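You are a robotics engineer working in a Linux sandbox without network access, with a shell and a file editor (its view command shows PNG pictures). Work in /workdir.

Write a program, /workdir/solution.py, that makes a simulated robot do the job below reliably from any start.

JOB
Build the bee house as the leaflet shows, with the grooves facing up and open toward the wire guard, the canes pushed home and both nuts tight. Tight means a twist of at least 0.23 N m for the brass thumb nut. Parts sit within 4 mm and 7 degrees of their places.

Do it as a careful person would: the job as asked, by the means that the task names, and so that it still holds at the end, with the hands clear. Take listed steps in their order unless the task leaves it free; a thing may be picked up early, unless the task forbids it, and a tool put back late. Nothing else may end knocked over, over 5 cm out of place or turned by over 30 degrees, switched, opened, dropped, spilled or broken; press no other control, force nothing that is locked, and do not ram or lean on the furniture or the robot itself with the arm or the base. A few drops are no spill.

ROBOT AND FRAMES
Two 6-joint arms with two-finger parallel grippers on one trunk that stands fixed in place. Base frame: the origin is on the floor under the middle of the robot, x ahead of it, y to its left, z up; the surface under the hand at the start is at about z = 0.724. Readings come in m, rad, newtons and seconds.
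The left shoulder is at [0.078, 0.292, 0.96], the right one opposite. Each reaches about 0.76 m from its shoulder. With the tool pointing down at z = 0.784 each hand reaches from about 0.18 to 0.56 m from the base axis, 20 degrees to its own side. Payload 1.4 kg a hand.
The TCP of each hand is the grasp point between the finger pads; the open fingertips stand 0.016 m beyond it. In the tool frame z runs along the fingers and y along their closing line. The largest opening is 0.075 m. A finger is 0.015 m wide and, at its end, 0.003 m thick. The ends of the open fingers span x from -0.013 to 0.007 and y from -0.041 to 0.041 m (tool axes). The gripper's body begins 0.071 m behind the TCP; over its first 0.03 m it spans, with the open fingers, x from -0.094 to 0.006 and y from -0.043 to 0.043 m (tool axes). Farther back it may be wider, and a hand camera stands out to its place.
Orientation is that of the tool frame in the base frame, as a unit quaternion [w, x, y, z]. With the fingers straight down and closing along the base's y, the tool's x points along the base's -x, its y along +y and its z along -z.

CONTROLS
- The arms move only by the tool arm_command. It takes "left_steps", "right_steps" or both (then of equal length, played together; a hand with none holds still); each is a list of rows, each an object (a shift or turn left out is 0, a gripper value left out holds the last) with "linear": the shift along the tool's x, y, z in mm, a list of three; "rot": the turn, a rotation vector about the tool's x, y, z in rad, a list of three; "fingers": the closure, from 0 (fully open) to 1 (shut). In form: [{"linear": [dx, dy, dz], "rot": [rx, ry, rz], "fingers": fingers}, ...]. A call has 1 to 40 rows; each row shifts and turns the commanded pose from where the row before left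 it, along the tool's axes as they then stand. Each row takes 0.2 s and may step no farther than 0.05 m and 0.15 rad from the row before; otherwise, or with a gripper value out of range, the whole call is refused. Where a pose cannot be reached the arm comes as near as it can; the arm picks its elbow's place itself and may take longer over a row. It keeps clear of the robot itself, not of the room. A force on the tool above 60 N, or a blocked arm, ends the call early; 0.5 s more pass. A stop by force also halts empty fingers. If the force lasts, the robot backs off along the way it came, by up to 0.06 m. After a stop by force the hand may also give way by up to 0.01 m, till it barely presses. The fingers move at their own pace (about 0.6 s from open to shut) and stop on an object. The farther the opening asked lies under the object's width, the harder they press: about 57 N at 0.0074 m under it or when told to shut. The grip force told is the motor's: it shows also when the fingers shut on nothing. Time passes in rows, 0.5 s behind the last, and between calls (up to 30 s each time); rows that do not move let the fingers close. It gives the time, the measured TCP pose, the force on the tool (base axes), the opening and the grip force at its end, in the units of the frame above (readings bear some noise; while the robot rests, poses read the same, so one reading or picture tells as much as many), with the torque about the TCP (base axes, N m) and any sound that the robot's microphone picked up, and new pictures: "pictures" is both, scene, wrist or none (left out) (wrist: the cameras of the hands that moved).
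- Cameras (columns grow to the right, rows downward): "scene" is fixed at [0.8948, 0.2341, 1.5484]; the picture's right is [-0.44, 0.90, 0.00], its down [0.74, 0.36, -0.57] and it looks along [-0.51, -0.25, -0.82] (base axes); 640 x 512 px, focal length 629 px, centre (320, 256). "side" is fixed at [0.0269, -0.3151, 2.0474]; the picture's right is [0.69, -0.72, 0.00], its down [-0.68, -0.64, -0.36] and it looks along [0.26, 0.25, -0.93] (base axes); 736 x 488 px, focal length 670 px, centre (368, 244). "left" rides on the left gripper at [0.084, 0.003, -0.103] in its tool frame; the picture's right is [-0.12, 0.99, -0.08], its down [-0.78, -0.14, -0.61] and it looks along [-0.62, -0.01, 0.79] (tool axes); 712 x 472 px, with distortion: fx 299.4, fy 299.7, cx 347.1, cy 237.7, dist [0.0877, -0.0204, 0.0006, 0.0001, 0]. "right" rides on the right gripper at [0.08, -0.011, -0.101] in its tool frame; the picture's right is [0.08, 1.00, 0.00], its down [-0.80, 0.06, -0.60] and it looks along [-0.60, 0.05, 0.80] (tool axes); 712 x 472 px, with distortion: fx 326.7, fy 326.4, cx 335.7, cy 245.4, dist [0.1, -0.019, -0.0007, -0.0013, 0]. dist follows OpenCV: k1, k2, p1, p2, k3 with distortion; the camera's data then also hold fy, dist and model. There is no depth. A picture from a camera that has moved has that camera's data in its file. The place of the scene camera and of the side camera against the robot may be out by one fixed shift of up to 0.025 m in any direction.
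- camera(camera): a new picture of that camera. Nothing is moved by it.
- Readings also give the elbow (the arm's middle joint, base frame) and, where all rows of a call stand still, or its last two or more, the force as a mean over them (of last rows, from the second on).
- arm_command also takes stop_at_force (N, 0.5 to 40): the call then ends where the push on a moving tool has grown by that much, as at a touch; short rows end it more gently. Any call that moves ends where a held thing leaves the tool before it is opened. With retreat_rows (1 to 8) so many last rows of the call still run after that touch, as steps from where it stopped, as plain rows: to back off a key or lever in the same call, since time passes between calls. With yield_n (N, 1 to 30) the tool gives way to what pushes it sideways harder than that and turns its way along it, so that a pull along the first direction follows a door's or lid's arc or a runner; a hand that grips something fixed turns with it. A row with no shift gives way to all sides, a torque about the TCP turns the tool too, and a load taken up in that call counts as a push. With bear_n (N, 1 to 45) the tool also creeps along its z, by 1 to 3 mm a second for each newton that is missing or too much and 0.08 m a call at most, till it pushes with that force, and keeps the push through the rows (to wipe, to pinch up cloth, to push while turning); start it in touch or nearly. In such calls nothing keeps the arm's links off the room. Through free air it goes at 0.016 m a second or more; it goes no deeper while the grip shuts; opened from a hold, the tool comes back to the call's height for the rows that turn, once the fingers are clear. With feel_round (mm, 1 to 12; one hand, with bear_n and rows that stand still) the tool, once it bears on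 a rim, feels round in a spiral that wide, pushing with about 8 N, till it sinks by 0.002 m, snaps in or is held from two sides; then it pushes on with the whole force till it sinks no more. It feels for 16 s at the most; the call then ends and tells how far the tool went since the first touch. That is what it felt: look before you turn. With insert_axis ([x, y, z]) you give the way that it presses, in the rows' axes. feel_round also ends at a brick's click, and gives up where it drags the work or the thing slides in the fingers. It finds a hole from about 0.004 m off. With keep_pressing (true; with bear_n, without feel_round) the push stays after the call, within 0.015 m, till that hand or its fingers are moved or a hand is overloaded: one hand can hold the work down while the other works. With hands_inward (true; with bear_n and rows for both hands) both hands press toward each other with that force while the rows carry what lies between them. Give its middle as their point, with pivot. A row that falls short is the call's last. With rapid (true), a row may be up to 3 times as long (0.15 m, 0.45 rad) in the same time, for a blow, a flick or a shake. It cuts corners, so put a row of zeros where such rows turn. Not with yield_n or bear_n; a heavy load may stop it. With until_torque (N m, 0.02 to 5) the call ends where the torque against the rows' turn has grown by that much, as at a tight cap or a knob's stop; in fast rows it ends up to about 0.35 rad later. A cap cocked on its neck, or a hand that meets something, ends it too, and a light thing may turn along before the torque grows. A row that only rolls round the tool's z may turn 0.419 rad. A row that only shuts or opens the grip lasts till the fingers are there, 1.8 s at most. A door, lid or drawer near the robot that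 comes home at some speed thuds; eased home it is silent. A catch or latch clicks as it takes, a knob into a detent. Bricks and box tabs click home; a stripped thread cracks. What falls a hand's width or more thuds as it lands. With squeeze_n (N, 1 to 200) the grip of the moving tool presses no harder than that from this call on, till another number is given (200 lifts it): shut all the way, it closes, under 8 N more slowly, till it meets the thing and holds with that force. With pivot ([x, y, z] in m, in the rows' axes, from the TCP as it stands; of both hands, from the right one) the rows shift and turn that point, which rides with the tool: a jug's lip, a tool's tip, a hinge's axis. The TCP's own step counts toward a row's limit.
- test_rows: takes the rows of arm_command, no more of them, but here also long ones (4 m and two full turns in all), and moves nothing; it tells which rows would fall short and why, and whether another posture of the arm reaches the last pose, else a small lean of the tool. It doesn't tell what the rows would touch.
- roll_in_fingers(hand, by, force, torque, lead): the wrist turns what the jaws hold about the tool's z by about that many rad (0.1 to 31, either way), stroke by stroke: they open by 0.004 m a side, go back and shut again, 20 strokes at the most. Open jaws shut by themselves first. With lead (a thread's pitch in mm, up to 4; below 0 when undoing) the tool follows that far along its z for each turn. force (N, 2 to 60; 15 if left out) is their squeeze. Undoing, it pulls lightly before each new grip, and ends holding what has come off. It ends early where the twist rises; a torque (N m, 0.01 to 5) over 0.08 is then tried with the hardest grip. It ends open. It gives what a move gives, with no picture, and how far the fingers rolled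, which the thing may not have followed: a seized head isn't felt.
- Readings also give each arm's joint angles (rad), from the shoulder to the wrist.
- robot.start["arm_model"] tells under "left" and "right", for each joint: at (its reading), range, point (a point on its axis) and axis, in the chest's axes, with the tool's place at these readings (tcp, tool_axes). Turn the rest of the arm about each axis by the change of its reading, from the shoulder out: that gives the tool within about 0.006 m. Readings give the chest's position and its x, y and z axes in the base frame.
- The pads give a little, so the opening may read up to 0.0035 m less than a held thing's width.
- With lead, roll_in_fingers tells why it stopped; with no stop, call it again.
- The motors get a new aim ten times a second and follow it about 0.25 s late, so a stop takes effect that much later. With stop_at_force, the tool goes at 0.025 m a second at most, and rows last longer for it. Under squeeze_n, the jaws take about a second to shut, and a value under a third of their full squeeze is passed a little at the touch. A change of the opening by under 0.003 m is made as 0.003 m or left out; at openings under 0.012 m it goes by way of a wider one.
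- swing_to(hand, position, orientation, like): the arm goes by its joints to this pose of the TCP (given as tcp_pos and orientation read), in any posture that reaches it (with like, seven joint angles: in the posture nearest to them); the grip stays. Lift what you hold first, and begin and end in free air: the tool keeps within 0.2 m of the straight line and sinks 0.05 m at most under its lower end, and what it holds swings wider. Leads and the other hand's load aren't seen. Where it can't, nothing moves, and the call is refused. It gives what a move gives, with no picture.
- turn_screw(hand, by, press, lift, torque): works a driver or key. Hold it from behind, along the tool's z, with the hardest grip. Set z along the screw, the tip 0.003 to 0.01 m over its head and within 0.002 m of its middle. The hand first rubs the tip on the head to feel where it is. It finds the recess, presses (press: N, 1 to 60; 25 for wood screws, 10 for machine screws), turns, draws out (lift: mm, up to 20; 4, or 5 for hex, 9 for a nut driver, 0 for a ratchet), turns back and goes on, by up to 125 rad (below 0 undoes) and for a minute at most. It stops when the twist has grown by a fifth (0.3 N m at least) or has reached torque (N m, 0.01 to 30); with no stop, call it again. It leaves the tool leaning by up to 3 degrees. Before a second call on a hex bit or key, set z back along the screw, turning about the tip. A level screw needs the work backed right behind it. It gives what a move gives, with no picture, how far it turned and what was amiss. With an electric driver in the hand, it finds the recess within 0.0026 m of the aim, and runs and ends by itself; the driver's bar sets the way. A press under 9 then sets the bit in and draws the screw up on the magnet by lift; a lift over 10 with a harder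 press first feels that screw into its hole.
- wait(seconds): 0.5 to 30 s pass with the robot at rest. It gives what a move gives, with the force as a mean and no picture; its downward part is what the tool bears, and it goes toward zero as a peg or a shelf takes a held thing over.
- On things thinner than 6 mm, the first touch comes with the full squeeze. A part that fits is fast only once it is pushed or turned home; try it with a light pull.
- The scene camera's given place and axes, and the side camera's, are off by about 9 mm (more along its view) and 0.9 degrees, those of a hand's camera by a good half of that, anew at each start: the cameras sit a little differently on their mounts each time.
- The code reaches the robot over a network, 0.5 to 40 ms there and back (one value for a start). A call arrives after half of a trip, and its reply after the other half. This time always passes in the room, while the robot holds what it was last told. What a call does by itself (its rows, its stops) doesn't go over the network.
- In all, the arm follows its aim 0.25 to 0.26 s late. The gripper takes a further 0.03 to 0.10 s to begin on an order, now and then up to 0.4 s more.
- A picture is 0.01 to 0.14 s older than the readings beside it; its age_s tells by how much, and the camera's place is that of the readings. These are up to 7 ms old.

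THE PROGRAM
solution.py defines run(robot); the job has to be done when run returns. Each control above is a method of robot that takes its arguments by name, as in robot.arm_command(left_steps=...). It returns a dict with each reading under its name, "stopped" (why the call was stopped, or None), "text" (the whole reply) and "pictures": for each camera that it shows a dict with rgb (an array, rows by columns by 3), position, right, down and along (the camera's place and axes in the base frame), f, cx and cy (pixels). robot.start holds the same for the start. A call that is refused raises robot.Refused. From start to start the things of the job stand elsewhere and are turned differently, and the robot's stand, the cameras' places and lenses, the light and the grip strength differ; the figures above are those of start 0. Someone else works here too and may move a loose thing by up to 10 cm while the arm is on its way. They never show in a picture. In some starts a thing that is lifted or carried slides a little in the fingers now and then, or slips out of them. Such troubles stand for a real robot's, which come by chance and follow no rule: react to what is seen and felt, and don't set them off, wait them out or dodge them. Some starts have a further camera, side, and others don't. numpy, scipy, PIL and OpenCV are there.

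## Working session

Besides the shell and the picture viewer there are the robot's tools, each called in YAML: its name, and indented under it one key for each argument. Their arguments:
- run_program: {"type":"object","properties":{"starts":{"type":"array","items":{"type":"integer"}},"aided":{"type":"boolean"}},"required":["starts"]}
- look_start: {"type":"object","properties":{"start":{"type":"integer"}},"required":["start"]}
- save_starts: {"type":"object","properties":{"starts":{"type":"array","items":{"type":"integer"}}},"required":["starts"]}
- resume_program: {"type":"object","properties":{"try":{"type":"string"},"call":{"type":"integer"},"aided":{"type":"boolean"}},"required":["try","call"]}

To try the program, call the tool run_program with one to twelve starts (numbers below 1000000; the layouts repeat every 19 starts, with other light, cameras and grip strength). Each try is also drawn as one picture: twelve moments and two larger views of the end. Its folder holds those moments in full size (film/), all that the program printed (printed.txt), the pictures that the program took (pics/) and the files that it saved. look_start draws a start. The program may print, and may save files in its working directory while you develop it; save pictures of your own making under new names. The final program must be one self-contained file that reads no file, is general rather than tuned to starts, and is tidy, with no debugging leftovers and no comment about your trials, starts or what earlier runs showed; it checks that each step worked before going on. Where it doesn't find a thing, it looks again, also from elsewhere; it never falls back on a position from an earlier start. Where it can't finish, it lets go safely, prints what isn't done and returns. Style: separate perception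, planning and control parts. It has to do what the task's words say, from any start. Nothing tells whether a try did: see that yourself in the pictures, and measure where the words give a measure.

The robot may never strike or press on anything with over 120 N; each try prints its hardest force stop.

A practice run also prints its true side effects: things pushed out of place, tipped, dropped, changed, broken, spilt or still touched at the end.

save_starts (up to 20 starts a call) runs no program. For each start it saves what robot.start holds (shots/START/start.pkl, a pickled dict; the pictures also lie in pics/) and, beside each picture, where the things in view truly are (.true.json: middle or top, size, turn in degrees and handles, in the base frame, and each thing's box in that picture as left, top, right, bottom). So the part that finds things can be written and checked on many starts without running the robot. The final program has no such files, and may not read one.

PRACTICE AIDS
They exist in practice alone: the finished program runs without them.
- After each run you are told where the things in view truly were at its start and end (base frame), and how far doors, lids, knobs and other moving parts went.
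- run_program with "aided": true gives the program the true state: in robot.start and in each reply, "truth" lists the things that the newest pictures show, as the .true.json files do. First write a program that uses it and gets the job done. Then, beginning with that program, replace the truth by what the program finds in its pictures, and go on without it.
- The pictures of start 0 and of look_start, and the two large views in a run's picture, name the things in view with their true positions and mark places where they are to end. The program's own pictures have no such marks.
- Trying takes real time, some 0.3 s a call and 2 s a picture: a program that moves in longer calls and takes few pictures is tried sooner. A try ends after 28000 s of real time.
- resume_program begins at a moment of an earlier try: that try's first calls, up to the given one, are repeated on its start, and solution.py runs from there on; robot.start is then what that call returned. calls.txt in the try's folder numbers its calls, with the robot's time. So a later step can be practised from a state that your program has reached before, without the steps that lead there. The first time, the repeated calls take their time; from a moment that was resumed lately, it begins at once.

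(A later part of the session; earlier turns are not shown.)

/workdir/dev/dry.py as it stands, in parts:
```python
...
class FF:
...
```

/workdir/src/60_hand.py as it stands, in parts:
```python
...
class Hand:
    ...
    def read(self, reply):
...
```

```bash
cd /workdir && for s in 153 155 156; do echo == $s; ./tr 063_start$s | grep -v "worth\|trim" | awk '/PLAN bamboo/{p=1} /PLAN (wire|roof|short|long)/{p=0} p' | grep "PLAN\|pushed\|placed\|release"; done; cat src/20_shapes.py | sed -n 100,319p
```

```text
== 153
== 155
== 156
        return np.array([self.boxes[:, 0].min(0), self.boxes[:, 1].max(0)])

    @cached_property
    def planes(self):
        return face_planes(self.solids)

    @cached_property
    def weight(self):
        """In newtons, if it is made of wood."""
        return 6e-6 * np.diff(self.boxes, axis=1).prod(-1).sum()

    @cached_property
    def half_turn(self):
        """The move that turns the shape round within its own outline."""
        return pose(self.bounds[:, 0].sum(), yaw=180)


DECK, DOWEL_TOP, THREAD_TOP, ROD_TOP, ROD_X, ROD_Y = 26.0, 96.0, 120.0, 126.0, 25.0, 34.5
SIDE_SLOT, FRONT_SLOT, BACK_SLOT = 69.0, -64.0, 58.0
SLOT_DEPTH, STACK_TOP, WALL_TOP, BORE_Y, BORE_Z, BORE_DEPTH = 14.0, 98.0, 102.0, 12.4, 12.0, 94.0


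def floor_shape():
    shape = Shape("floor", DECK)
    shape.box((-78, -83, 0), (71, 83, DECK))
    for y in (-SIDE_SLOT, 0, SIDE_SLOT):
        shape.pit(-50.3, 50.3, y - 4.3, y + 4.3, DECK)
    for x in (FRONT_SLOT, BACK_SLOT):
        shape.pit(x - 4.3, x + 4.3, -73.3, 73.3, DECK)
    for y in (-ROD_Y, ROD_Y):
        shape.bar((-ROD_X, y, DECK), (-ROD_X, y, DOWEL_TOP - 2), 2.95)
        shape.bar((ROD_X, y, DECK), (ROD_X, y, ROD_TOP - 24), 2.5)
        shape.bar((ROD_X, y, ROD_TOP - 24), (ROD_X, y, THREAD_TOP), 2.9)
        shape.bar((ROD_X, y, THREAD_TOP), (ROD_X, y, ROD_TOP), 2.4)
    return shape


def layer_shape(name, height, grooves=(), hue=(0, 0)):
    shape = Shape(name, height, hue=hue)
    shape.box((-49.9, -22.45, 0), (49.9, 22.45, height))
    shape.may_lie(90, -90, *[180] * bool(grooves))
    for x in (-ROD_X, ROD_X):
        shape.ring((x, 0, height), 3.4, Z, weight=2.0)
        shape.ring((x, 0, 0), 3.4, -Z, weight=2.0)
    for (inner, outer, end), side in itertools.product(grooves, (-1, 1)):
        shape.pit(-49.9, end, *sorted((side * inner, side * outer)), height, open_front=True)
    if grooves:
        point = shape.edges["point"]
        gaps = [(np.abs(point[:, 1]) > inner - 1) & (np.abs(point[:, 1]) < outer + 1) for inner, outer, _ in grooves]
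        shape.edges = shape.edges[~(np.any(gaps, 0) & (point[:, 0] < -49.8) & (point[:, 2] == height))]
    return shape


def wall_shape(name, half_length, wired=False):
    shape = Shape(name, 90.0, symmetry=2)
    shape.box((-half_length, -3.85, 0.2), (half_length, 3.85, 89.8), foot=1.0)
    if wired:
        for side in (-1, 1):
            shape.line((-63, 4 * side, 81), (63, 4 * side, 81), side * Y)
            for x in (-64, 64):
                shape.line((x, 4 * side, 20), (x, 4 * side, 80), side * Y)
    return shape


def cane_shape():
    shape = Shape("cane", 0.0, symmetry=2, hue=(-1.0, 0.9))
    shape.bar((-49, 0, 0), (49, 0, 0), 6.0)
    for end in (-1, 1):
        shape.ring((end * 49.5, 0, 0), 5.9, end * X, hole=False, weight=0.7)
        shape.ring((end * 50, 0, 0), 4.0, end * X)
    return shape


def roof_shape():
    shape = Shape("roof", 12.0, hue=(0.8, -0.3))
    shape.box((-81.9, -82, 0), (70.1, 82, 12))
    shape.box((-81.4, -8.6, 12), (69.4, 8.6, 26.2))
    for y in (-ROD_Y, ROD_Y):
        shape.ring((ROD_X, y, 12), 3.4, Z, weight=4.0)
    return shape


def nut_shape():
    shape = Shape("nut", 26.2, symmetry=0, hue=(0, 0.5))
    shape.bar((0, 0, 0), (0, 0, 15.8), 7.3)
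    shape.bar((0, 0, 15.8), (0, 0, 26.2), 11.8)
    shape.ring((0, 0, 26.2), 11.7, Z, hole=False)
    shape.ring((0, 0, 26.2), 3.15, Z, weight=2.0)
    shape.ring((0, 0, 15.8), 11.8, -Z, hole=False, weight=0.4)
    shape.ring((0, 0, 0), 7.3, -Z, hole=False)
    shape.ring((0, 0, 0), 3.15, -Z, weight=2.0)
    shape.may_lie(180)
    return shape


def plate_shape(name, half_length, half_width, height):
    shape = Shape(name, height, symmetry=2)
    shape.box((-half_length, -half_width, 0), (half_length, half_width, height))
    return shape


RACK_SLOTS, RACK_BOTTOM, CANE_HEIGHT = (-56.0, -28.0, 0.0, 28.0, 56.0), 5.7, 12.0


def loaded_rack_shape():
    shape = plate_shape("loaded wall rack", 82, 68, 20)
    shape.level = RACK_BOTTOM + 90
    for y, half_length in zip(RACK_SLOTS, (49.5, 72.7, 49.5, 72.7, 49.5)):
        shape.box((-half_length, y - 3.85, 20), (half_length, y + 3.85, shape.level))
    return shape


def stand_shape():
    """A leaflet stand from behind, with its frame in the left end of its foot."""
    shape = Shape("leaflet stand", 3.0)
    shape.line((-95, 84, 3), (-95, -80, 3), Z, dark=-X)
    shape.line((-95, 84, 3), (85, 84, 3), Z, dark=Y)
    shape.line((-80, 1, 3), (60, 1, 3), Z, weight=0.5)
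    shape.bulk((-95, -337, 0), (95, 84, 3))
    board = corners((91, -337, 0), (97, 84, 310)) - 180 * np.outer(CORNERS[:, 2], X)
    gussets = corners((-85, -255, 0), (93, 3, 215)) + np.outer(CORNERS[:, 2] * (52 - 175 * CORNERS[:, 0]), X)
    shape.solids = np.concatenate([shape.solids, [board, gussets]])
    return shape


FLOOR, ROOF, CANE, NUT, STAND = floor_shape(), roof_shape(), cane_shape(), nut_shape(), stand_shape()
PALE_TRAY = layer_shape("pale tray", 16.0, [(8.15, 16.9, 40.1)])
DARK_TRAY = layer_shape("dark tray", 16.0, [(6.15, 10.85, 40.6), (14.15, 18.85, 40.6)])
BLOCK = layer_shape("cane block", 24.0, hue=(-1.0, 0))
SHORT_WALL, LONG_WALL = wall_shape("short wall", 49.6), wall_shape("long wall", 72.7)
GUARD = wall_shape("wire guard", 72.7, wired=True)
WALLS = SHORT_WALL, LONG_WALL, GUARD
WALL_RACK, LOADED_RACK = plate_shape("wall rack", 82, 68, 20), loaded_rack_shape()
CANE_RACK = plate_shape("cane rack", 30, 70, 1)


def gripper_solids(width):
    """The fingers and the body of the gripper in the tool frame."""
    sections = [(16, -8, 5.5, 3.5), (-13, -31, 7, 8.5), (-43, -66, 7, 21.5), (-57, -93, 7, 26.5), (-72, -94, 7, 26.5)]
    rims = np.array([[(x, thickness * side, z) for x in (far, near) for side in (0, 1)]
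                     for z, far, near, thickness in sections])
    finger = np.stack([rims[1:], rims[:-1]], 2).reshape(-1, 8, 3) + width / 2 * Y
    return np.concatenate([finger, finger * [1, -1, 1], [corners((-94, -44, -100), (7, 44, -70))]])


NO_SOLIDS = np.zeros((0, 8, 3))
WRIST_SOLIDS = np.array([corners((6, -16, -150), (85, 16, -106)), corners((-76, -30, -200), (6, 30, -100))])
CAMERA_SOLID = corners((-17, -14, -30), (17, 14, 2))
LINK_SOLIDS = {2: np.array([corners((0, -32, -5), (245, 32, 92))]),
               3: np.array([corners((-35, -46, -35), (105, 46, 40)), corners((32, -32, 35), (109, 32, 92))])}
CHEST_SOLID = corners((-100, -430, 792), (166, 430, 864))
BODY_SOLIDS = np.array([CHEST_SOLID] + [corners((5, y - 55, 864), (120, y + 55, 1000)) for y in (300, -300)])


class Part(Placed):
    """A thing in the room, with its pose as last seen."""

    def __init__(self, shape, frame):
        super().__init__(frame)
        self.shape = shape
        self.direction_proof, self.failed_grasps = 0.0, []

    @property
    def solids(self):
        return transform(self.pose, self.shape.solids)

    @property
    def edges(self):
        edges = self.shape.edges.copy()
        edges["point"] = transform(self.pose, edges["point"])
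        for name in ("tangent", "face", "other", "dark"):
            edges[name] = rotate(self.pose, edges[name])
        return edges

    @property
    def planes(self):
        return self.shape.planes @ inverse(self.pose)

    @property
    def middle(self):
        return transform(self.pose, self.shape.bounds.mean(0))

    @property
    def face(self):
        """Which of its shape's resting poses the part is nearest to; 0 is upright."""
        return int(np.argmax([rest[2, :3] @ self.pose[2, :3] for rest in self.shape.rests]))

    def covers(self, points, margin=0.0):
        """Which points lie within the part's outline, seen along its z."""
        local, (low, high) = transform(inverse(self.pose), points)[..., :2], self.shape.bounds[:, :2]
        return ((local > low - margin) & (local < high + margin)).all(-1)

    def overlaps(self, others):
        spots = transform(self.pose, np.outer([-0.6, 0, 0.6], X * self.shape.bounds[1, 0]))
        return any(other.covers(spots, 5).any() for other in others)


def solids_of(things, *left_out):
    return np.concatenate([NO_SOLIDS] + [thing.solids for thing in things if thing not in left_out])


def lying(shape, rest):
    """A shape as it looks in one of its fallen poses."""
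    edges = Part(shape, rest).edges
    upper = (np.maximum(edges["face"], edges["other"])[:, 2] > 0.5) | (edges["radius"] != 0)
    turned = Shape(shape.name, np.median(edges["point"][upper & (np.abs(edges["tangent"][:, 2]) < 0.1), 2]), hue=shape.hue)
    turned.edges = edges
    return turned


def assembly(base, parts):
    """The shape of a part together with those that it carries."""
    if parts == [base]:
        return base.shape
    parts = [Part(part.shape, inverse(base.pose) @ part.pose) for part in parts]
    roofed = any(part.shape is ROOF for part in parts)
    shape = Shape(base.shape.name, WALL_TOP + ROOF.level if roofed else base.shape.level)
    shape.edges, shape.solids = np.concatenate([part.edges for part in parts]), solids_of(parts)
    shape.boxes = base.shape.boxes
    return shape
```

```bash
cd /workdir && for s in 153 155 156; do echo == $s; ./tr 063_start$s | grep -v "worth\|trim" | awk '/PLAN cane (left|right)/{p=1} /stroke|PLAN (wire|roof|short|long)/{p=0} p' | grep "PLAN\|pushed\|placed\|release"; done; grep -n "FF" dev/dry.py; cat runs/063_start156/printed.txt | head
```

```text
== 153
181 PLAN cane left 1.51 [606.8 274.8 166.6] [43.6 180.0 10.0]
190    release 40 42.15 [0.00 0.54 -1.5] [-1.1 0.10 -0.40]
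192    placed 0.77 [-43.4 0.28 0.29 0.02 -0.65 0.00]
194    placed 0.67 [-43.4 -0.01 0.32 0.44 -0.71 0.00]
195    pushed [-0.07 2.3 -2.7] [-2.5 -0.50 0.70]
196    placed 0.55 [0.46 -0.01 0.04 0.02 -0.92 -0.00]
196 PLAN cane left 1.79 [614.3 306.0 166.8] [43.6 180.0 10.0]
205    release 40 41.17 [0.00 0.72 -0.99] [-1.0 0.20 -0.30]
207    placed 0.75 [-41.6 0.81 0.24 -0.24 0.51 0.00]
209    placed 0.68 [-41.9 0.48 0.41 0.12 0.25 0.00]
210    pushed [-0.33 1.2 -2.4] [-1.4 -0.60 -0.80]
211    placed 0.56 [0.43 0.02 0.08 -0.03 -0.49 -0.00]
211 PLAN cane left 2.45 [625.0 337.8 166.9] [45.1 180.0 20.0]
220    release 40 40.02 [0.00 -0.27 -1.7] [-0.30 0.70 0.40]
222    placed 0.77 [-40.5 -0.07 0.28 0.17 -1.2 -0.00]
224    placed 0.77 [-39.9 -0.54 0.33 0.63 -0.71 0.00]
225    pushed [-0.14 1.0 -3.6] [-2.2 -0.80 -0.50]
226    placed 0.55 [0.97 -0.15 -0.11 -0.00 0.25 -0.00]
226 PLAN cane left 2.50 [629.4 367.4 166.6] [45.1 180.0 20.0]
235    release 40 40.80 [0.00 0.12 -1.2] [-1.8 1.7 0.20]
237    placed 0.73 [-42.8 -0.03 0.42 0.14 -1.3 0.01]
239    placed 0.77 [-42.6 -0.73 0.64 0.94 -1.1 0.03]
240    pushed [0.01 0.40 -3.4] [-1.4 -1.3 0.40]
241    placed 0.65 [1.6 -0.50 -0.23 0.45 1.1 -0.00]
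== 155
171 PLAN cane left 0.87 [459.0 325.3 0.02] [-45.1 -0.00 20.0]
179    release 40 40.49 [0.00 0.74 -0.55] [-1.2 0.50 0.80]
181    placed 0.82 [-41.6 0.47 0.26 -0.10 -0.18 0.01]
183    placed 0.70 [-41.5 0.17 0.28 0.17 -0.38 0.01]
184    pushed [-0.42 1.1 -2.3] [-4.9 -3.6 2.0]
185    placed 0.61 [0.44 -0.16 -0.03 0.22 -0.85 -0.00]
185 PLAN cane left 0.89 [459.2 389.4 -0.20] [-45.1 -0.00 20.0]
194    release 40 39.74 [0.00 0.36 0.33] [-0.60 0.70 0.50]
196    placed 0.78 [-41.1 0.08 0.25 -0.02 0.01 -0.00]
197    placed 0.79 [-40.9 0.42 0.35 0.06 -0.01 -0.00]
198    pushed [-0.29 -0.68 -0.89] [-3.0 0.40 0.60]
199    placed 0.56 [1.3 -0.15 0.13 0.35 1.1 -0.00]
199 PLAN cane left 0.90 [459.6 389.3 -0.16] [-45.1 -0.00 20.0]
203 PLAN cane left 1.26 [459.0 358.2 -0.08] [-45.1 -0.00 20.0]
211    release 40 40.20 [0.00 0.70 0.02] [-0.50 0.80 1.1]
213    placed 0.79 [-40.7 1.1 0.13 -1.1 0.43 0.00]
215    placed 0.74 [-40.7 0.91 -0.14 -1.1 0.28 -0.00]
216    pushed [-0.27 0.71 -2.9] [-1.6 -1.2 0.30]
217    placed 0.61 [0.73 0.36 0.24 -0.52 -0.06 -0.00]
217 PLAN cane left 1.40 [447.4 277.3 -0.62] [-45.1 -0.00 20.0]
226    release 40 40.11 [0.00 -0.09 0.28] [-0.90 1.1 -0.60]
228    placed 0.79 [-42.1 -0.64 0.33 0.36 -0.16 -0.00]
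230    placed 0.78 [-42.1 -1.2 0.60 0.65 -0.28 -0.00]
231    pushed [-0.19 0.39 -3.0] [-1.8 -0.30 0.60]
232    placed 0.57 [1.5 -0.40 -0.17 0.44 0.56 -0.00]
== 156
134 PLAN cane left 1.09 [603.1 204.4 167.0] [45.1 180.0 20.0]
143    release 40 39.83 [0.00 1.0 0.15] [-1.4 1.8 -0.20]
145    placed 0.75 [-40.6 1.5 -0.09 -0.71 -0.56 0.00]
147    placed 0.69 [-40.5 1.1 -0.24 -0.41 -0.58 0.00]
148    pushed [-0.20 -0.15 -3.0] [-2.7 -1.1 0.50]
149    placed 0.56 [0.62 -0.09 -0.00 0.16 -0.40 -0.00]
149 PLAN cane left 1.26 [613.6 166.1 167.0] [45.1 180.0 20.0]
158    release 40 41.08 [0.00 -0.67 -0.18] [1.2 -2.1 0.00]
160    placed 0.71 [-40.3 -0.40 0.25 0.22 -0.75 0.00]
162    placed 0.75 [-40.0 -1.00 0.41 0.80 -0.63 0.00]
163    pushed [0.01 -0.42 -3.1] [-1.0 -0.70 0.30]
164    placed 0.53 [1.3 -0.49 -0.23 0.54 0.17 -0.00]
164 PLAN cane left 1.50 [628.9 228.4 166.9] [45.1 180.0 20.0]
173    release 40 40.02 [0.00 -0.28 -0.64] [-1.8 3.0 -0.40]
175    placed 0.79 [-41.0 -1.0 0.22 -0.19 -0.96 -0.01]
177    placed 0.74 [-40.8 -1.6 0.42 0.35 -0.72 0.00]
178    pushed [0.10 2.2 -2.7] [-2.0 -0.70 0.30]
179    placed 0.51 [1.0 -0.08 -0.02 -0.10 0.23 -0.00]
179 PLAN cane left 2.20 [610.5 134.7 166.3] [45.1 180.0 20.0]
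188    release 40 40.04 [0.00 0.74 -0.49] [0.80 -0.50 0.40]
190    placed 0.79 [-42.0 0.06 0.29 -0.19 -1.5 0.00]
192    placed 0.77 [-41.9 -0.60 0.46 0.60 -1.2 0.02]
193    pushed [0.07 0.36 -2.8] [-1.7 -0.40 1.1]
194    placed 0.56 [1.5 -0.28 -0.12 0.25 0.73 -0.00]
19:class FF:
28:        return FF()
The bee house is built and both nuts are tight.
real 2579 in calls 2418 calls 466
```

```bash
cd /workdir && sed -n 1,190p src/50_planning.py
```

```text
# =============================================================================
# Planning: the leaflet's steps, grasps and free paths
# =============================================================================

OPEN = 75.0
# Where the house should stand (x, y, yaw) so that the hands reach it from the step with this part on.
WORK_PLACES = {CANE: (418.0, -25.0, 0.0), SHORT_WALL: (370.0, -10.0, 0.0)}
WORK_SPREAD = np.array([[10.0, 0, 0], [0, 60, 6], [0, 0, 7]])


class Setback(Exception):
    """A step did not work out; it may be tried again."""


@dataclass(eq=False)
class Goal:
    """A part's seat in the floor's frame and the way out of it.

    Along that way lie the gates, where the part has to find a hole or a rod, the distance from
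    which it is clear of the house, and the slack within which it may be let go. Far out, the way
    may bow to the front or back.
    """

    shape: Shape
    seat: np.ndarray
    way_out: np.ndarray
    gates: tuple
    clear: float
    slack: float
    bow: float = 0.0
    part: Part = None

    def at(self, distance):
        return shift(self.bow * (distance / self.clear) ** 3) @ shift(*np.multiply.outer(self.way_out, distance)) @ self.seat

    @property
    def gap(self):
        """How far the worse end of the part is out of its seat."""
        return (transform(self.part.local - self.seat, self.shape.bounds * X) @ self.way_out).max()


def leaflet_steps():
    """The steps of the leaflet; the goals within one step may be reached in any order."""
    def layer(shape, y, level):
        height = DECK + 16 * level
        return Goal(shape, pose(0, y, height), Z, (ROD_TOP - height, DOWEL_TOP - height), ROD_TOP - height + 16, 18)

    def cane(y):
        return Goal(CANE, pose(BORE_DEPTH - 100, y, STACK_TOP - BORE_Z), -X, (BORE_DEPTH,), BORE_DEPTH + 16, 62)

    def wall(shape, x, y, yaw):
        return Goal(shape, pose(x, y, DECK - SLOT_DEPTH, yaw), Z, (SLOT_DEPTH,), 104, 7, 9 * np.sign(x))

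    def on_rods(shape, x, y, height, slack):
        return Goal(shape, pose(x, y, height), Z, (ROD_TOP - height,), ROD_TOP - height + 16, slack)

    return [*([layer(PALE_TRAY, ROD_Y, level), layer(DARK_TRAY, -ROD_Y, level)] for level in range(3)),
            [layer(BLOCK, y, 3) for y in (ROD_Y, -ROD_Y)],
            [cane(y + offset) for y in (-ROD_Y, ROD_Y) for offset in (-BORE_Y, BORE_Y)],
            [wall(SHORT_WALL, 0, y, 0) for y in (0, SIDE_SLOT, -SIDE_SLOT)],
            [wall(LONG_WALL, BACK_SLOT, 0, 90), wall(GUARD, FRONT_SLOT, 0, 90)],
            [on_rods(ROOF, 0, 0, WALL_TOP, 4)],
            [on_rods(NUT, ROD_X, y, THREAD_TOP, 0) for y in (ROD_Y, -ROD_Y)]]


def entry(goal, gate, forward, attempt):
    """Poses, one for each row, that take a part through a gate; `forward` points from the wrist to the part.

    The part sways from side to side, and it starts short of its place, because it slides away from
    the wrist when it is held up. A wall goes corner first, slides to the slot's end and is levelled.
    """
    search = 0.8 * max(attempt - 1, 0) ** 0.6 * np.array([np.cos(2.4 * attempt), np.sin(2.4 * attempt)])
    count = np.arange(39 if goal.shape in (CANE, *WALLS) else 14 if attempt else 5)
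    sway = np.sin(count * np.pi / 2)

    def phases(*values):
        return np.interp(count / count[-1], (0, 0.53, 0.68, 0.92, 1), values)

    if goal.shape is CANE:
        return (shift(0, phases(1, 1, 0.7, 0.2, 0) * (search[0] + 2.5 * sway), phases(1, 0.7, 0.2, 0, 0) * (search[1] + 2.5))
                @ goal.at(gate - phases(-3, 6, 9, 13, 14)))
    if goal.shape in WALLS:
        end = np.sign(forward[0]) * goal.shape.bounds[1, 0]
        corner = pose(end + np.sign(end) * phases(-12, -12, 7, 5, 0), phases(1, 1, 0.3, 0.5, 0) * (search[0] + 5 * sway),
                      tilt=phases(1, 1, 1, 0, 0) * -380 / end)
        return goal.at(gate - phases(-3, 8, 7, 7, 7)) @ corner @ shift(-end)
    aside = 0.6 * np.r_[search, 0] + np.outer(min(attempt, 1) * phases(1, 1, 1, 0.3, 0) * sway, np.cross(2.5 * Z, forward))
    return goal.at(gate - phases(-2, 2, 3.5, 6, 7)) @ pose(*(aside - 0.4 * forward).T)


class Grasps:
    """Tool poses in a part's frame, each with a cost; the part's width there, and how wide to open for it."""

    def __init__(self, width, opening, places, yaws=(0, 180), tilts=(-30, -15, 0, 10, 20, 30, 40, 50)):
        self.width, self.opening = width, opening
        rows = [(*place, yaw, tilt) for place in places for yaw in yaws for tilt in tilts]
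        x, y, lowest, cost, yaw, self.tilts = np.array(rows, float).T
        turn = pose(yaw=yaw, tilt=self.tilts) @ DOWN
        pad = rotate(turn, [0, 0, 9])
        tip = rotate(turn, [[-8, 0, 16], [5.5, 0, 16]])[..., 2].min(-1)
        self.tools = shift(x - pad[:, 0], y - pad[:, 1], lowest - tip) @ turn
        self.costs = cost + (np.abs(self.tilts - 10) / 35) ** 3

    def holds(self, width):
        return -4.5 < width - self.width < 2.5


def places_along(xs, lowest, unbalance):
    return [(x, 0, lowest, (x / unbalance) ** 2) for x in sorted({side * x for x in xs for side in (-1, 1)})]


GRASPS = {
    PALE_TRAY: Grasps(45, 58, places_along((0, 18, 36), 3.5, 25)),
    DARK_TRAY: Grasps(45, 58, places_along((0, 18, 36), 3.5, 25)),
    BLOCK: Grasps(45, 58, places_along((0, 18, 36), 6, 25)),
    CANE: Grasps(12, 26, [(x, 0, -5.5, 3 * (abs(x) < 20)) for x in (-42, -10, 10, 42)]),
    SHORT_WALL: Grasps(8, 22, places_along((0, 18, 36), 78, 22)),
    LONG_WALL: Grasps(8, 22, places_along((0, 20, 40), 81, 22)),
    GUARD: Grasps(8, 22, places_along((0, 20, 40), 78, 22)),
    ROOF: Grasps(17.2, 36, [(x - 5, 0, 14.5, (x / 18) ** 2) for x in (-30, -15, 0, 15, 30)]),
    NUT: Grasps(23.6, 40, [(0, 0, 13.5, 0)], range(0, 360, 10), (-42, -35, -25, -12, 0, 20, 40, 50, 56)),
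    FLOOR: Grasps(45, 53, [(x, y, z, z / 12 - 5) for x in (-36, 36) for y in (-ROD_Y, ROD_Y) for z in (60, 76)]),
}


def grasps_on(shape, face):
    """The grasps of a shape that rests so; those of a fallen one slant enough for a quarter turn."""
    if not face:
        return GRASPS[shape]
    rest = shape.rests[0 if face in ENDS else face]
    low, high = max(np.sort(transform(rest, shape.boxes), 1), key=lambda box: box[1, 2])
    places = places_along([max(high[0] - 14, 0)], high[2] - 12.5, 99)
    grasps = Grasps(high[1] - low[1], GRASPS[shape].opening, places, tilts=(-55, -50, -45, -30, -15, 0, 20, 35, 40, 45))
    grasps.tools = inverse(rest) @ grasps.tools
    return grasps


def swivel(grasps, skew):
    """The turn, in a part's frame, about the upright through the finger pads of each grasp."""
    pads = transform(grasps, 9 * Z)
    return shift(*pads.T) @ pose(yaw=skew) @ shift(*-pads.T)


def opening_for(shape, skew):
    return GRASPS[shape].opening + 0.6 * abs(skew)


def alike_turns(shape):
    """The turns about its z that leave a shape as it was."""
    return pose(yaw=np.arange(0, 360, 360 / shape.symmetry if shape.symmetry else 30))


def placed(frames, solids):
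    return transform(frames, solids.reshape(-1, 3)).reshape(frames.shape[:-2] + solids.shape)


def gaps(moving, fixed, most=16.0):
    """For each set of moving solids its least distance from the fixed ones, by separating axes."""
    result = np.full(len(moving), most)
    fixed_low, fixed_high = fixed.min(1) - most, fixed.max(1) + most
    normals, sides = face_planes(fixed)[..., :3], fixed[:, [1, 2, 4]] - fixed[:, :1]
    for start in range(0, len(moving), 300):
        some = moving[start:start + 300]
        near = ((some.min(2)[:, :, None] < fixed_high) & (some.max(2)[:, :, None] > fixed_low)).all(-1)
        number, solid, other = np.nonzero(near)
        own = some[number, solid]
        ridges = own[:, [1, 3, 5, 7, 2, 4]] - own[:, [0, 2, 4, 6, 0, 0]]
        crossed = np.cross(ridges[:, :, None], sides[other, None]).reshape(-1, 18, 3)
        axes = np.concatenate([face_planes(own)[..., :3], normals[other], unit(crossed + 1e-4 * Z)], 1)
        mine, theirs = own @ axes.mT, fixed[other] @ axes.mT
        apart = np.maximum(mine.min(1) - theirs.max(1), theirs.min(1) - mine.max(1)).max(1)
        np.minimum.at(result, start + number, apart)
    return result


def arm_solids(arm, joints, tools, width, load=NO_SOLIDS):
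    """The solids of an arm from its elbow on, with a load that is given in the tool frame."""
    links, camera = arm.links(joints), transform(arm.mount(), CAMERA_SOLID)
    return np.concatenate([placed(tools, np.concatenate([gripper_solids(width), WRIST_SOLIDS, [camera], load]))]
                          + [placed(links[link], solids) for link, solids in LINK_SOLIDS.items()], -3)


def body_gaps(arm, joints, width):
    """How much nearer to its body the robot would let the hand come; it goes by its readings."""
    solids = np.concatenate([gripper_solids(width), WRIST_SOLIDS, [transform(arm.bracket, CAMERA_SOLID)]])
    return gaps(placed(arm.nominal_tool(joints), solids), BODY_SOLIDS) + 2
```

View /workdir/runs/063_start156/film.png

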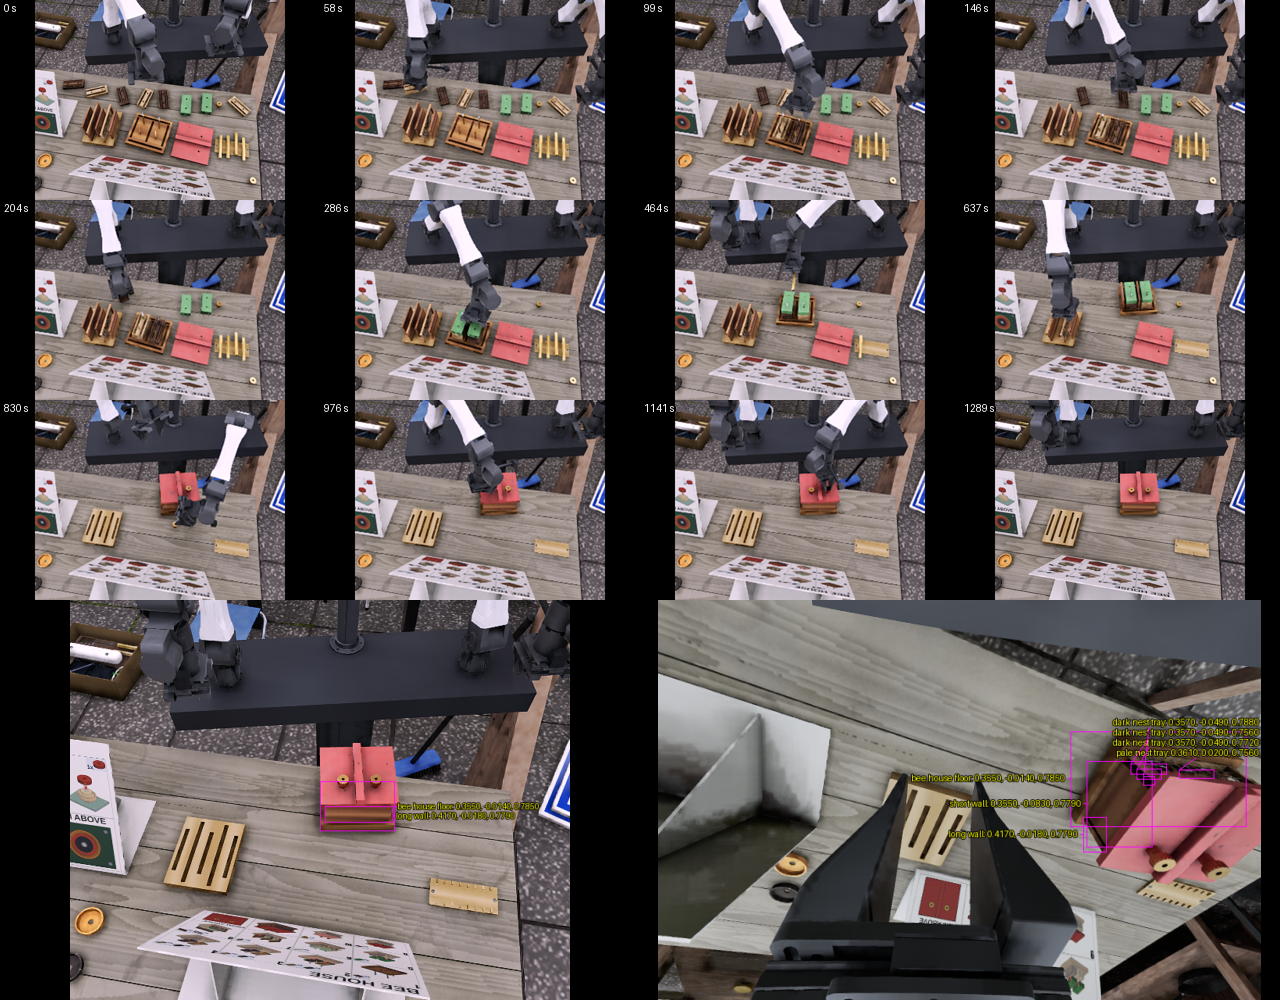

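```bash
cd /workdir && cat dev/lib.py | head -60; sed -n 15,32p dev/dry.py; ./tr 063_start156 | grep -v "worth\|trim" | awk '$1>=193 && $1<=203'; cat ov; cat dev/e16.py
```

```text
import glob,os,sys,pickle,json,time
for _f in sorted(glob.glob('/workdir/src/*.py')): exec(compile(open(_f).read(),_f,'exec'))
import tools
VERBOSE=False
def trace(*a):
    if VERBOSE: print(*a)
np.set_printoptions(precision=2,suppress=True,linewidth=200)
def overlay(view,parts,others=None,scale=2,crop=True,match=False):
    im=cv2.resize(view.rgb[...,::-1],None,fx=scale,fy=scale,interpolation=cv2.INTER_CUBIC);allp=[]
    for p in parts:
        so=np.concatenate([np.zeros((0,8,3))]+[o.solids for o in (others if others is not None else parts) if o is not p])
        e=visible_edges(p,view,so)
        if not len(e): continue
        uv=(view.project(e['point'])+.5)*scale-.5;allp.append(uv)
        px,off,tr,sh=match_edges(e,view,1.5)
        for u,o,t in zip(uv,off,tr): cv2.circle(im,tuple(int(round(a*8)) for a in u),9,(255,0,0) if abs(o)<1 and t>.4 else (0,0,255),-1,cv2.LINE_AA,3)
    if crop and allp:
        a=np.concatenate(allp);lo=np.maximum(a.min(0)-40,0).astype(int);hi=(a.max(0)+40).astype(int);im=im[lo[1]:hi[1],lo[0]:hi[0]]
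    return im[::-1,::-1].copy()
def pack(ims,width=1900,out='tmp/a.png'):
    rows=[[]];w=0
    for i in ims:
        if w+i.shape[1]>width and rows[-1]: rows.append([]);w=0
        rows[-1].append(i);w+=i.shape[1]+4
    M=np.zeros((sum(max(i.shape[0] for i in r)+4 for r in rows),max(sum(i.shape[1]+4 for i in r) for r in rows),3),np.uint8);y=0
    for r in rows:
        x=0
        for i in r: M[y:y+i.shape[0],x:x+i.shape[1]]=i;x+=i.shape[1]+4
        y+=max(i.shape[0] for i in r)+4
    cv2.imwrite(out,M)
def truth(s):
    things={}
    for f in glob.glob(f'/workdir/shots/{s}/pics/*.true.json'):
        for t in json.load(open(f))['things']: things[(t['name'],tuple(t['centre']))]=t
    return list(things.values())
class FakeRobot:
    def __init__(s,start): s.start=start
def load_views(run,n=99):
    L=tools.rec(run);R=FakeRobot(L[0][2]);H={s:Hand(R,s) for s in ('left','right')};V=[]
    for name,kw,r in L[:n+1]:
        for s,h in H.items():
            if s+'_tcp_pos' in r: h.read(r)
            if s in (r.get('pictures') or {}): V.append(View(r['pictures'][s],h.arm,h.joints,h.width))
    return H,V
def srun(s): return ('013' if s<10 else '014')+f'_start{s}'
def survey_data(s,redo=False):
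    H,V=load_views(srun(s));f=f'/workdir/tmp/cal{s}.pkl'
    if redo or not os.path.exists(f):
        C=Calibration(V);good=np.bincount(C.point_of,C.misfit<1)>=3
        pickle.dump(([(h.arm.errors,h.arm.bracket) for h in H.values()],[v.pose for v in V],C.table,C.points[good],np.bincount(C.view_of,C.misfit<1).astype(int),C.state),open(f,'wb'))
    E,P,table,pts,cnt,state=pickle.load(open(f,'rb'))
    for h,e in zip(H.values(),E): h.arm.errors,h.arm.bracket=e
    for v,p in zip(V,P): v.pose=p
    return H,V,table,pts,cnt,state
def ortho(V,height,low=(100,-620),high=(800,560),cell=1.5):
    g=np.mgrid[high[0]:low[0]:-cell,high[1]:low[1]:-cell];P=np.dstack([*g,np.full(g.shape[1:],height)])
    tot=np.zeros(P.shape);W=np.zeros(P.shape[:2])
    for v in V:
        px=v.project(P);si=v.eye-P;w=(si[...,2]/dot(si,si)*300)**8*v.inside(px)*(sample(v.clear,px)>0)
        tot+=w[...,None]*sample(v.rgb,px);W+=w
            if h.held: q=q-(h.pressing(q,Z*h.held.shape.weight)-q)
            T=h.arm.nominal_tool(np.clip(q,h.arm.LOW,h.arm.HIGH))
            r.update({k+'_orientation':Rotation.from_matrix(T[:3,:3]).as_quat(scalar_first=True),k+'_tcp_pos':T[:3,3]/1000,k+'_width':s.w[k]/1000,k+'_force':[0,0,0],k+'_wrist_torque':[0,0,s.tq]})
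        return r
class FF:
    def quality(s,p,unseen=0): return .85
class Dry(Builder):
    def look(s,hands,doubts):
        for h in hands: h.view.pose=h.pose@h.arm.mount()
        for p,d in doubts.items():
            p.direction_proof=9
            if p.shape is NUT and d is ON_THREAD: p.local=shift(z=-min(3,p.local[2,3]-114))@p.local
            elif not p.parent: p.local=p.local@pose(*s.rng.normal(size=2)*.7,0,s.rng.normal()*.3)
        return FF()
    def grip(s,h,p,g,k=0):
        s.robot.want=grasps_on(p.shape,p.face).width-1
        try: super().grip(h,p,g,k)
        finally: s.robot.want=0
193     look r [-1.3 0.26 1.0] *flor:0.90/264 cack:0.92/115 roof:0.83/140 cack:0.89/52 daay:0.63/22
193    pushed [0.07 0.36 -2.8] [-1.7 -0.40 1.1]
194     look r [-0.37 -0.71 1.3] *flor:0.87/262 *cane:0.56/25 cack:0.88/131 cack:0.89/82 roof:0.86/108
194    placed 0.56 [1.5 -0.28 -0.12 0.25 0.73 -0.00]
194 clearing 0 11.29
194 clearing 0 0.02
194 floor path 2.08 [426.3 -122.4 -7.4 380.7 -107.9 4.3 380.7 -107.9 4.3 370.2 -13.9 -0.57] 11.67
194 stroke right [-37.6 34.5 76.7 -0.00 10.0 0.00] 36
195     look r [-0.76 0.22 0.08] *flor:0.87/310 cack:0.89/126 roof:0.87/206 cack:0.84/89 wack:0.84/86
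196    at grip [0.44 -0.14 -0.94]
197    width 44.30
198    dragged [-0.20 -2.0 -0.40] [0.00 0.00 0.00] [0.13 5.8 -0.00]
201     look r [-0.28 0.33 -0.00] *flor:0.88/329 cack:0.91/126 roof:0.84/213 cack:0.85/104 daay:0.46/27
201    floor [372.1 -21.3 724.4 -0.16 -0.07 -0.04]
201 PLAN short wall right 2.69 [482.9 -360.0 166.4] [3.1 180.0 20.0]
202     look r [-0.36 -0.45 -0.75] *shll:0.72/87 wird:0.74/130 shll:0.84/113 shll:0.85/98 loll:0.89/83
203    at grip [1.2 0.73 0.22]
#!/bin/bash
# ov RUN scale name...   (o0013_l, k0013_left ...)
cd /workdir; rm -f tmp/a.png; python3 - "$@" <<'P'
import sys,glob,cv2,numpy as np,tools
d=sorted(glob.glob(f'runs/{sys.argv[1]}*'))[-1];ims=[]
for n in sys.argv[3:]:
    n,*crop=n.split(':');im=cv2.imread(f'{d}/{n}.jpg')
    if n[0]=='k': im=cv2.resize(im[::-1,::-1] if 'scene' not in n else im,None,fx=2,fy=2,interpolation=cv2.INTER_CUBIC)
    if crop: x0,y0,x1,y1=map(int,crop);im=im[y0:y1,x0:x1]
    ims.append(im)
sc=float(sys.argv[2]);tools.montage(ims,min(len(ims),max(1,int(1900/(ims[0].shape[1]*sc)))),'tmp/a.png',sc)
P
def main(robot):
    b=load('/workdir/runs/059_start133/state200.pkl',robot);goals=[g for g in b.steps if g][0]
    r=robot.wait(seconds=0.5)
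    for h in b.hands: h.read(r);h.aim=h.wanted=h.reading;h.picture=None
    c,=b.room.loose(CANE);c.attach(b.floor);c.local=goals[0].at(40.);goals[0].part=c
    b.persist(b.advance,goals)
```

```bash
cd /workdir && python3 - <<'P'
s=open('dev/dry.py').read()
s=s.replace("class FF:\n","import collections\nclass FF:\n    found=collections.defaultdict(lambda:80);seen=collections.defaultdict(lambda:100)\n")
open('dev/dry.py','w').write(s)
P
(nohup ./dry $(seq 0 18) > tmp/dry_out.txt 2>&1 &) ; sed -n 60,120p dev/lib.py; ls runs/063_start156 | grep "^k0\(19\|2[0-4]\)" | tr '\n' ' '; ./ov 063_start156 0.44 k0194_left k0195_right k0201_right k0208_right k0212_right k0219_right k0223_right k0230_right k0234_right
```

```text
        tot+=w[...,None]*sample(v.rgb,px);W+=w
    im=(tot/(W[...,None]+1e-12)).astype(np.uint8)[...,::-1].copy()
    return im,(lambda p:np.stack([(high[1]-np.asarray(p)[...,1])/cell,(high[0]-np.asarray(p)[...,0])/cell],-1))
def drawpart(im,to,p,txt='',col=(255,0,0)):
    b=p.shape.bounds;c=transform(p.pose,[[b[0,0],b[0,1],0],[b[1,0],b[0,1],0],[b[1,0]+10,0,0],[b[1,0],b[1,1],0],[b[0,0],b[1,1],0]])
    cv2.polylines(im,[(to(c)*8).astype(np.int32)],True,col,1,cv2.LINE_AA,3)
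    if txt: cv2.putText(im,txt,tuple((to(p.pose[:3,3])-[16,0]).astype(int)),0,0.45,(0,0,0),3);cv2.putText(im,txt,tuple((to(p.pose[:3,3])-[16,0]).astype(int)),0,0.45,(255,255,255),1)
SHAPES={v.name:v for v in list(globals().values()) if isinstance(v,Shape)}
def load_room(s):
    H,V=load_views(srun(s));E,P,table,parts,clutter=pickle.load(open(f'/workdir/tmp/room{s}.pkl','rb'))
    for h,e in zip(H.values(),E): h.arm.errors,h.arm.bracket=e
    for v,p in zip(V,P): v.pose=p
    R=Room.__new__(Room);R.table=table;R.parts=[Part(SHAPES[n],p) for n,p in parts];R.clutter=clutter;R.sightings={}
    return H,V,R
def drawroom(V,R,cell=2.0,txt=''):
    im,to=ortho(V,R.table+12,(120,-680),(860,580),cell)
    for p in R.parts: drawpart(im,to,p)
    for c in R.clutter: cv2.rectangle(im,tuple(to(c[0]).astype(int)),tuple(to(c[7]).astype(int)),(0,0,255),1)
    cv2.putText(im,str(txt),(5,25),0,0.9,(0,255,255),2)
    return im
def load_state(run,n=None):
    d=sorted(glob.glob(f'/workdir/runs/{run}*'))[-1]
    f=f'{d}/state{n}.pkl' if n is not None else max(glob.glob(d+'/state*.pkl'),key=lambda p:int(p.split('state')[1][:-4]))
    class U(pickle.Unpickler):
        def persistent_load(s,k): return SHAPES[k[1]] if k[0]=='shape' else None if k[0]=='robot' else np.broadcast_to(np.uint8(0),k[1]) if k[0]=='zeros' else globals()[k[1]]
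    return U(open(f,'rb')).load()
def moves(run):
    """(side, aim joints, reached joints, last two aim steps, reply)"""
    L=tools.rec(run,False);out=[]
    def T(r,s): return rigid(Rotation.from_quat(r[s+'_orientation'],scalar_first=True).as_matrix(),1000*np.array(r[s+'_tcp_pos']))
    for s in ('left','right'):
        K=Kinematics(s);aim=T(L[0][2],s);st=np.zeros(6)
        for i,(n,kw,r) in enumerate(L):
            if s+'_steps' not in kw: continue
            for row in kw[s+'_steps']:
                q0=K.nominal_joints(aim);aim=aim@twist(np.r_[row.get('linear',[0,0,0]),row.get('rot',[0,0,0])].astype(float));st=np.clip(st+(K.nominal_joints(aim)-q0)/.006,-1,1)
            if r['stopped']: aim=T(r,s);continue
            out.append((s,i,K.nominal_joints(aim),K.nominal_joints(T(r,s)),st,(T(r,s)-aim)[:3,3],r))
    return out
def view_at(run,n,b):
    d=os.path.basename(sorted(glob.glob(f'/workdir/runs/{run}*'))[-1]);L=tools.rec(d,False);P=L[n][2]['pictures'];side=[k for k in P if k in('left','right')][0];p=P[side];p['rgb']=cv2.imread(p['file'])[...,::-1].copy()
    h=b.hands[side=='right'];h.read([r for _,_,r in L[:n+1] if side+'_tcp_pos' in r][-1])
    return View(p,h.arm,h.joints,h.width)
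def rectify(v,frame,xs,ys,res=0.2):
    g=np.mgrid[xs[1]:xs[0]:-res,ys[1]:ys[0]:-res];P=transform(frame,np.dstack([*g,0*g[0]]).reshape(-1,3)).reshape(*g.shape[1:],3)
    im=cv2.remap(v.rgb[...,::-1].copy(),v.project(P).astype(np.float32),None,cv2.INTER_CUBIC)
    for x in range(int(np.ceil(xs[0]/10))*10,xs[1],10): r=int((xs[1]-x)/res);cv2.line(im,(0,r),(8,r),(0,0,255));cv2.putText(im,str(x),(10,r+4),0,.4,(0,0,255));im[r,::6]=(0,0,255)
    for y in range(int(np.ceil(ys[0]/10))*10,ys[1],10): r=int((ys[1]-y)/res);cv2.putText(im,str(y),(r-8,14),0,.4,(0,0,255));im[::6,min(r,im.shape[1]-1)]=(0,0,255)
    return im
def loadb(f):
    class U(pickle.Unpickler):
        def persistent_load(s,k): return SHAPES[k[1]] if k[0]=='shape' else None if k[0]=='robot' else np.broadcast_to(np.uint8(0),k[1]) if k[0]=='zeros' else globals()[k[1]]
    b=U(open(f,'rb')).load();b.room.__dict__.setdefault('astray',set())
    for p in b.room.parts: p.__dict__.setdefault('failed_grasps',[])
    for h in b.hands: h.__dict__.setdefault('held_width',h.width)
    return b
def why(b,hand,tool,width,*left):
    ob=np.concatenate([b.planner.obstacles(hand.held,*left),b.planner.other(hand).solids]);q=hand.arm.joints(tool);S=arm_solids(hand.arm,q,tool,width,hand.load)
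    g=np.array([gaps(S[:,None],x[None]) for x in ob]);i,j=np.unravel_index(g.argmin(),g.shape)
    return f'gap {g.min():.1f} own {j} vs {ob[i].mean(0).round()} margin {hand.arm.margin(q):.2f} q {q}'
k0190_left.jpg k0192_right.jpg k0193_right.jpg k0194_right.jpg k0195_right.jpg k0201_right.jpg k0202_right.jpg k0206_right.jpg k0207_right.jpg k0209_right.jpg k0212_right.jpg k0213_right.jpg k0217_right.jpg k0218_right.jpg k0220_right.jpg k0223_right.jpg k0224_right.jpg k0228_right.jpg k0229_right.jpg k0231_right.jpg k0234_right.jpg k0235_right.jpg k0239_right.jpg k0240_right.jpg k0242_right.jpg k0245_right.jpg k0246_right.jpg k0247_right.jpg k0248_right.jpg k0249_right.jpg [ WARN:0@0.013] global loadsave.cpp:275 findDecoder imread_('runs/063_start156/k0194_left.jpg'): can't open/read file: check file path/integrity
Traceback (most recent call last):
  File "<stdin>", line 5, in <module>
TypeError: 'NoneType' object is not subscriptable
```

```bash
cd /workdir && ./ov 063_start156 0.44 k0193_right k0194_right k0195_right k0201_right k0209_right k0212_right k0223_right k0234_right k0239_right k0245_right k0248_right k0259_right
```

```text
(no output)
```

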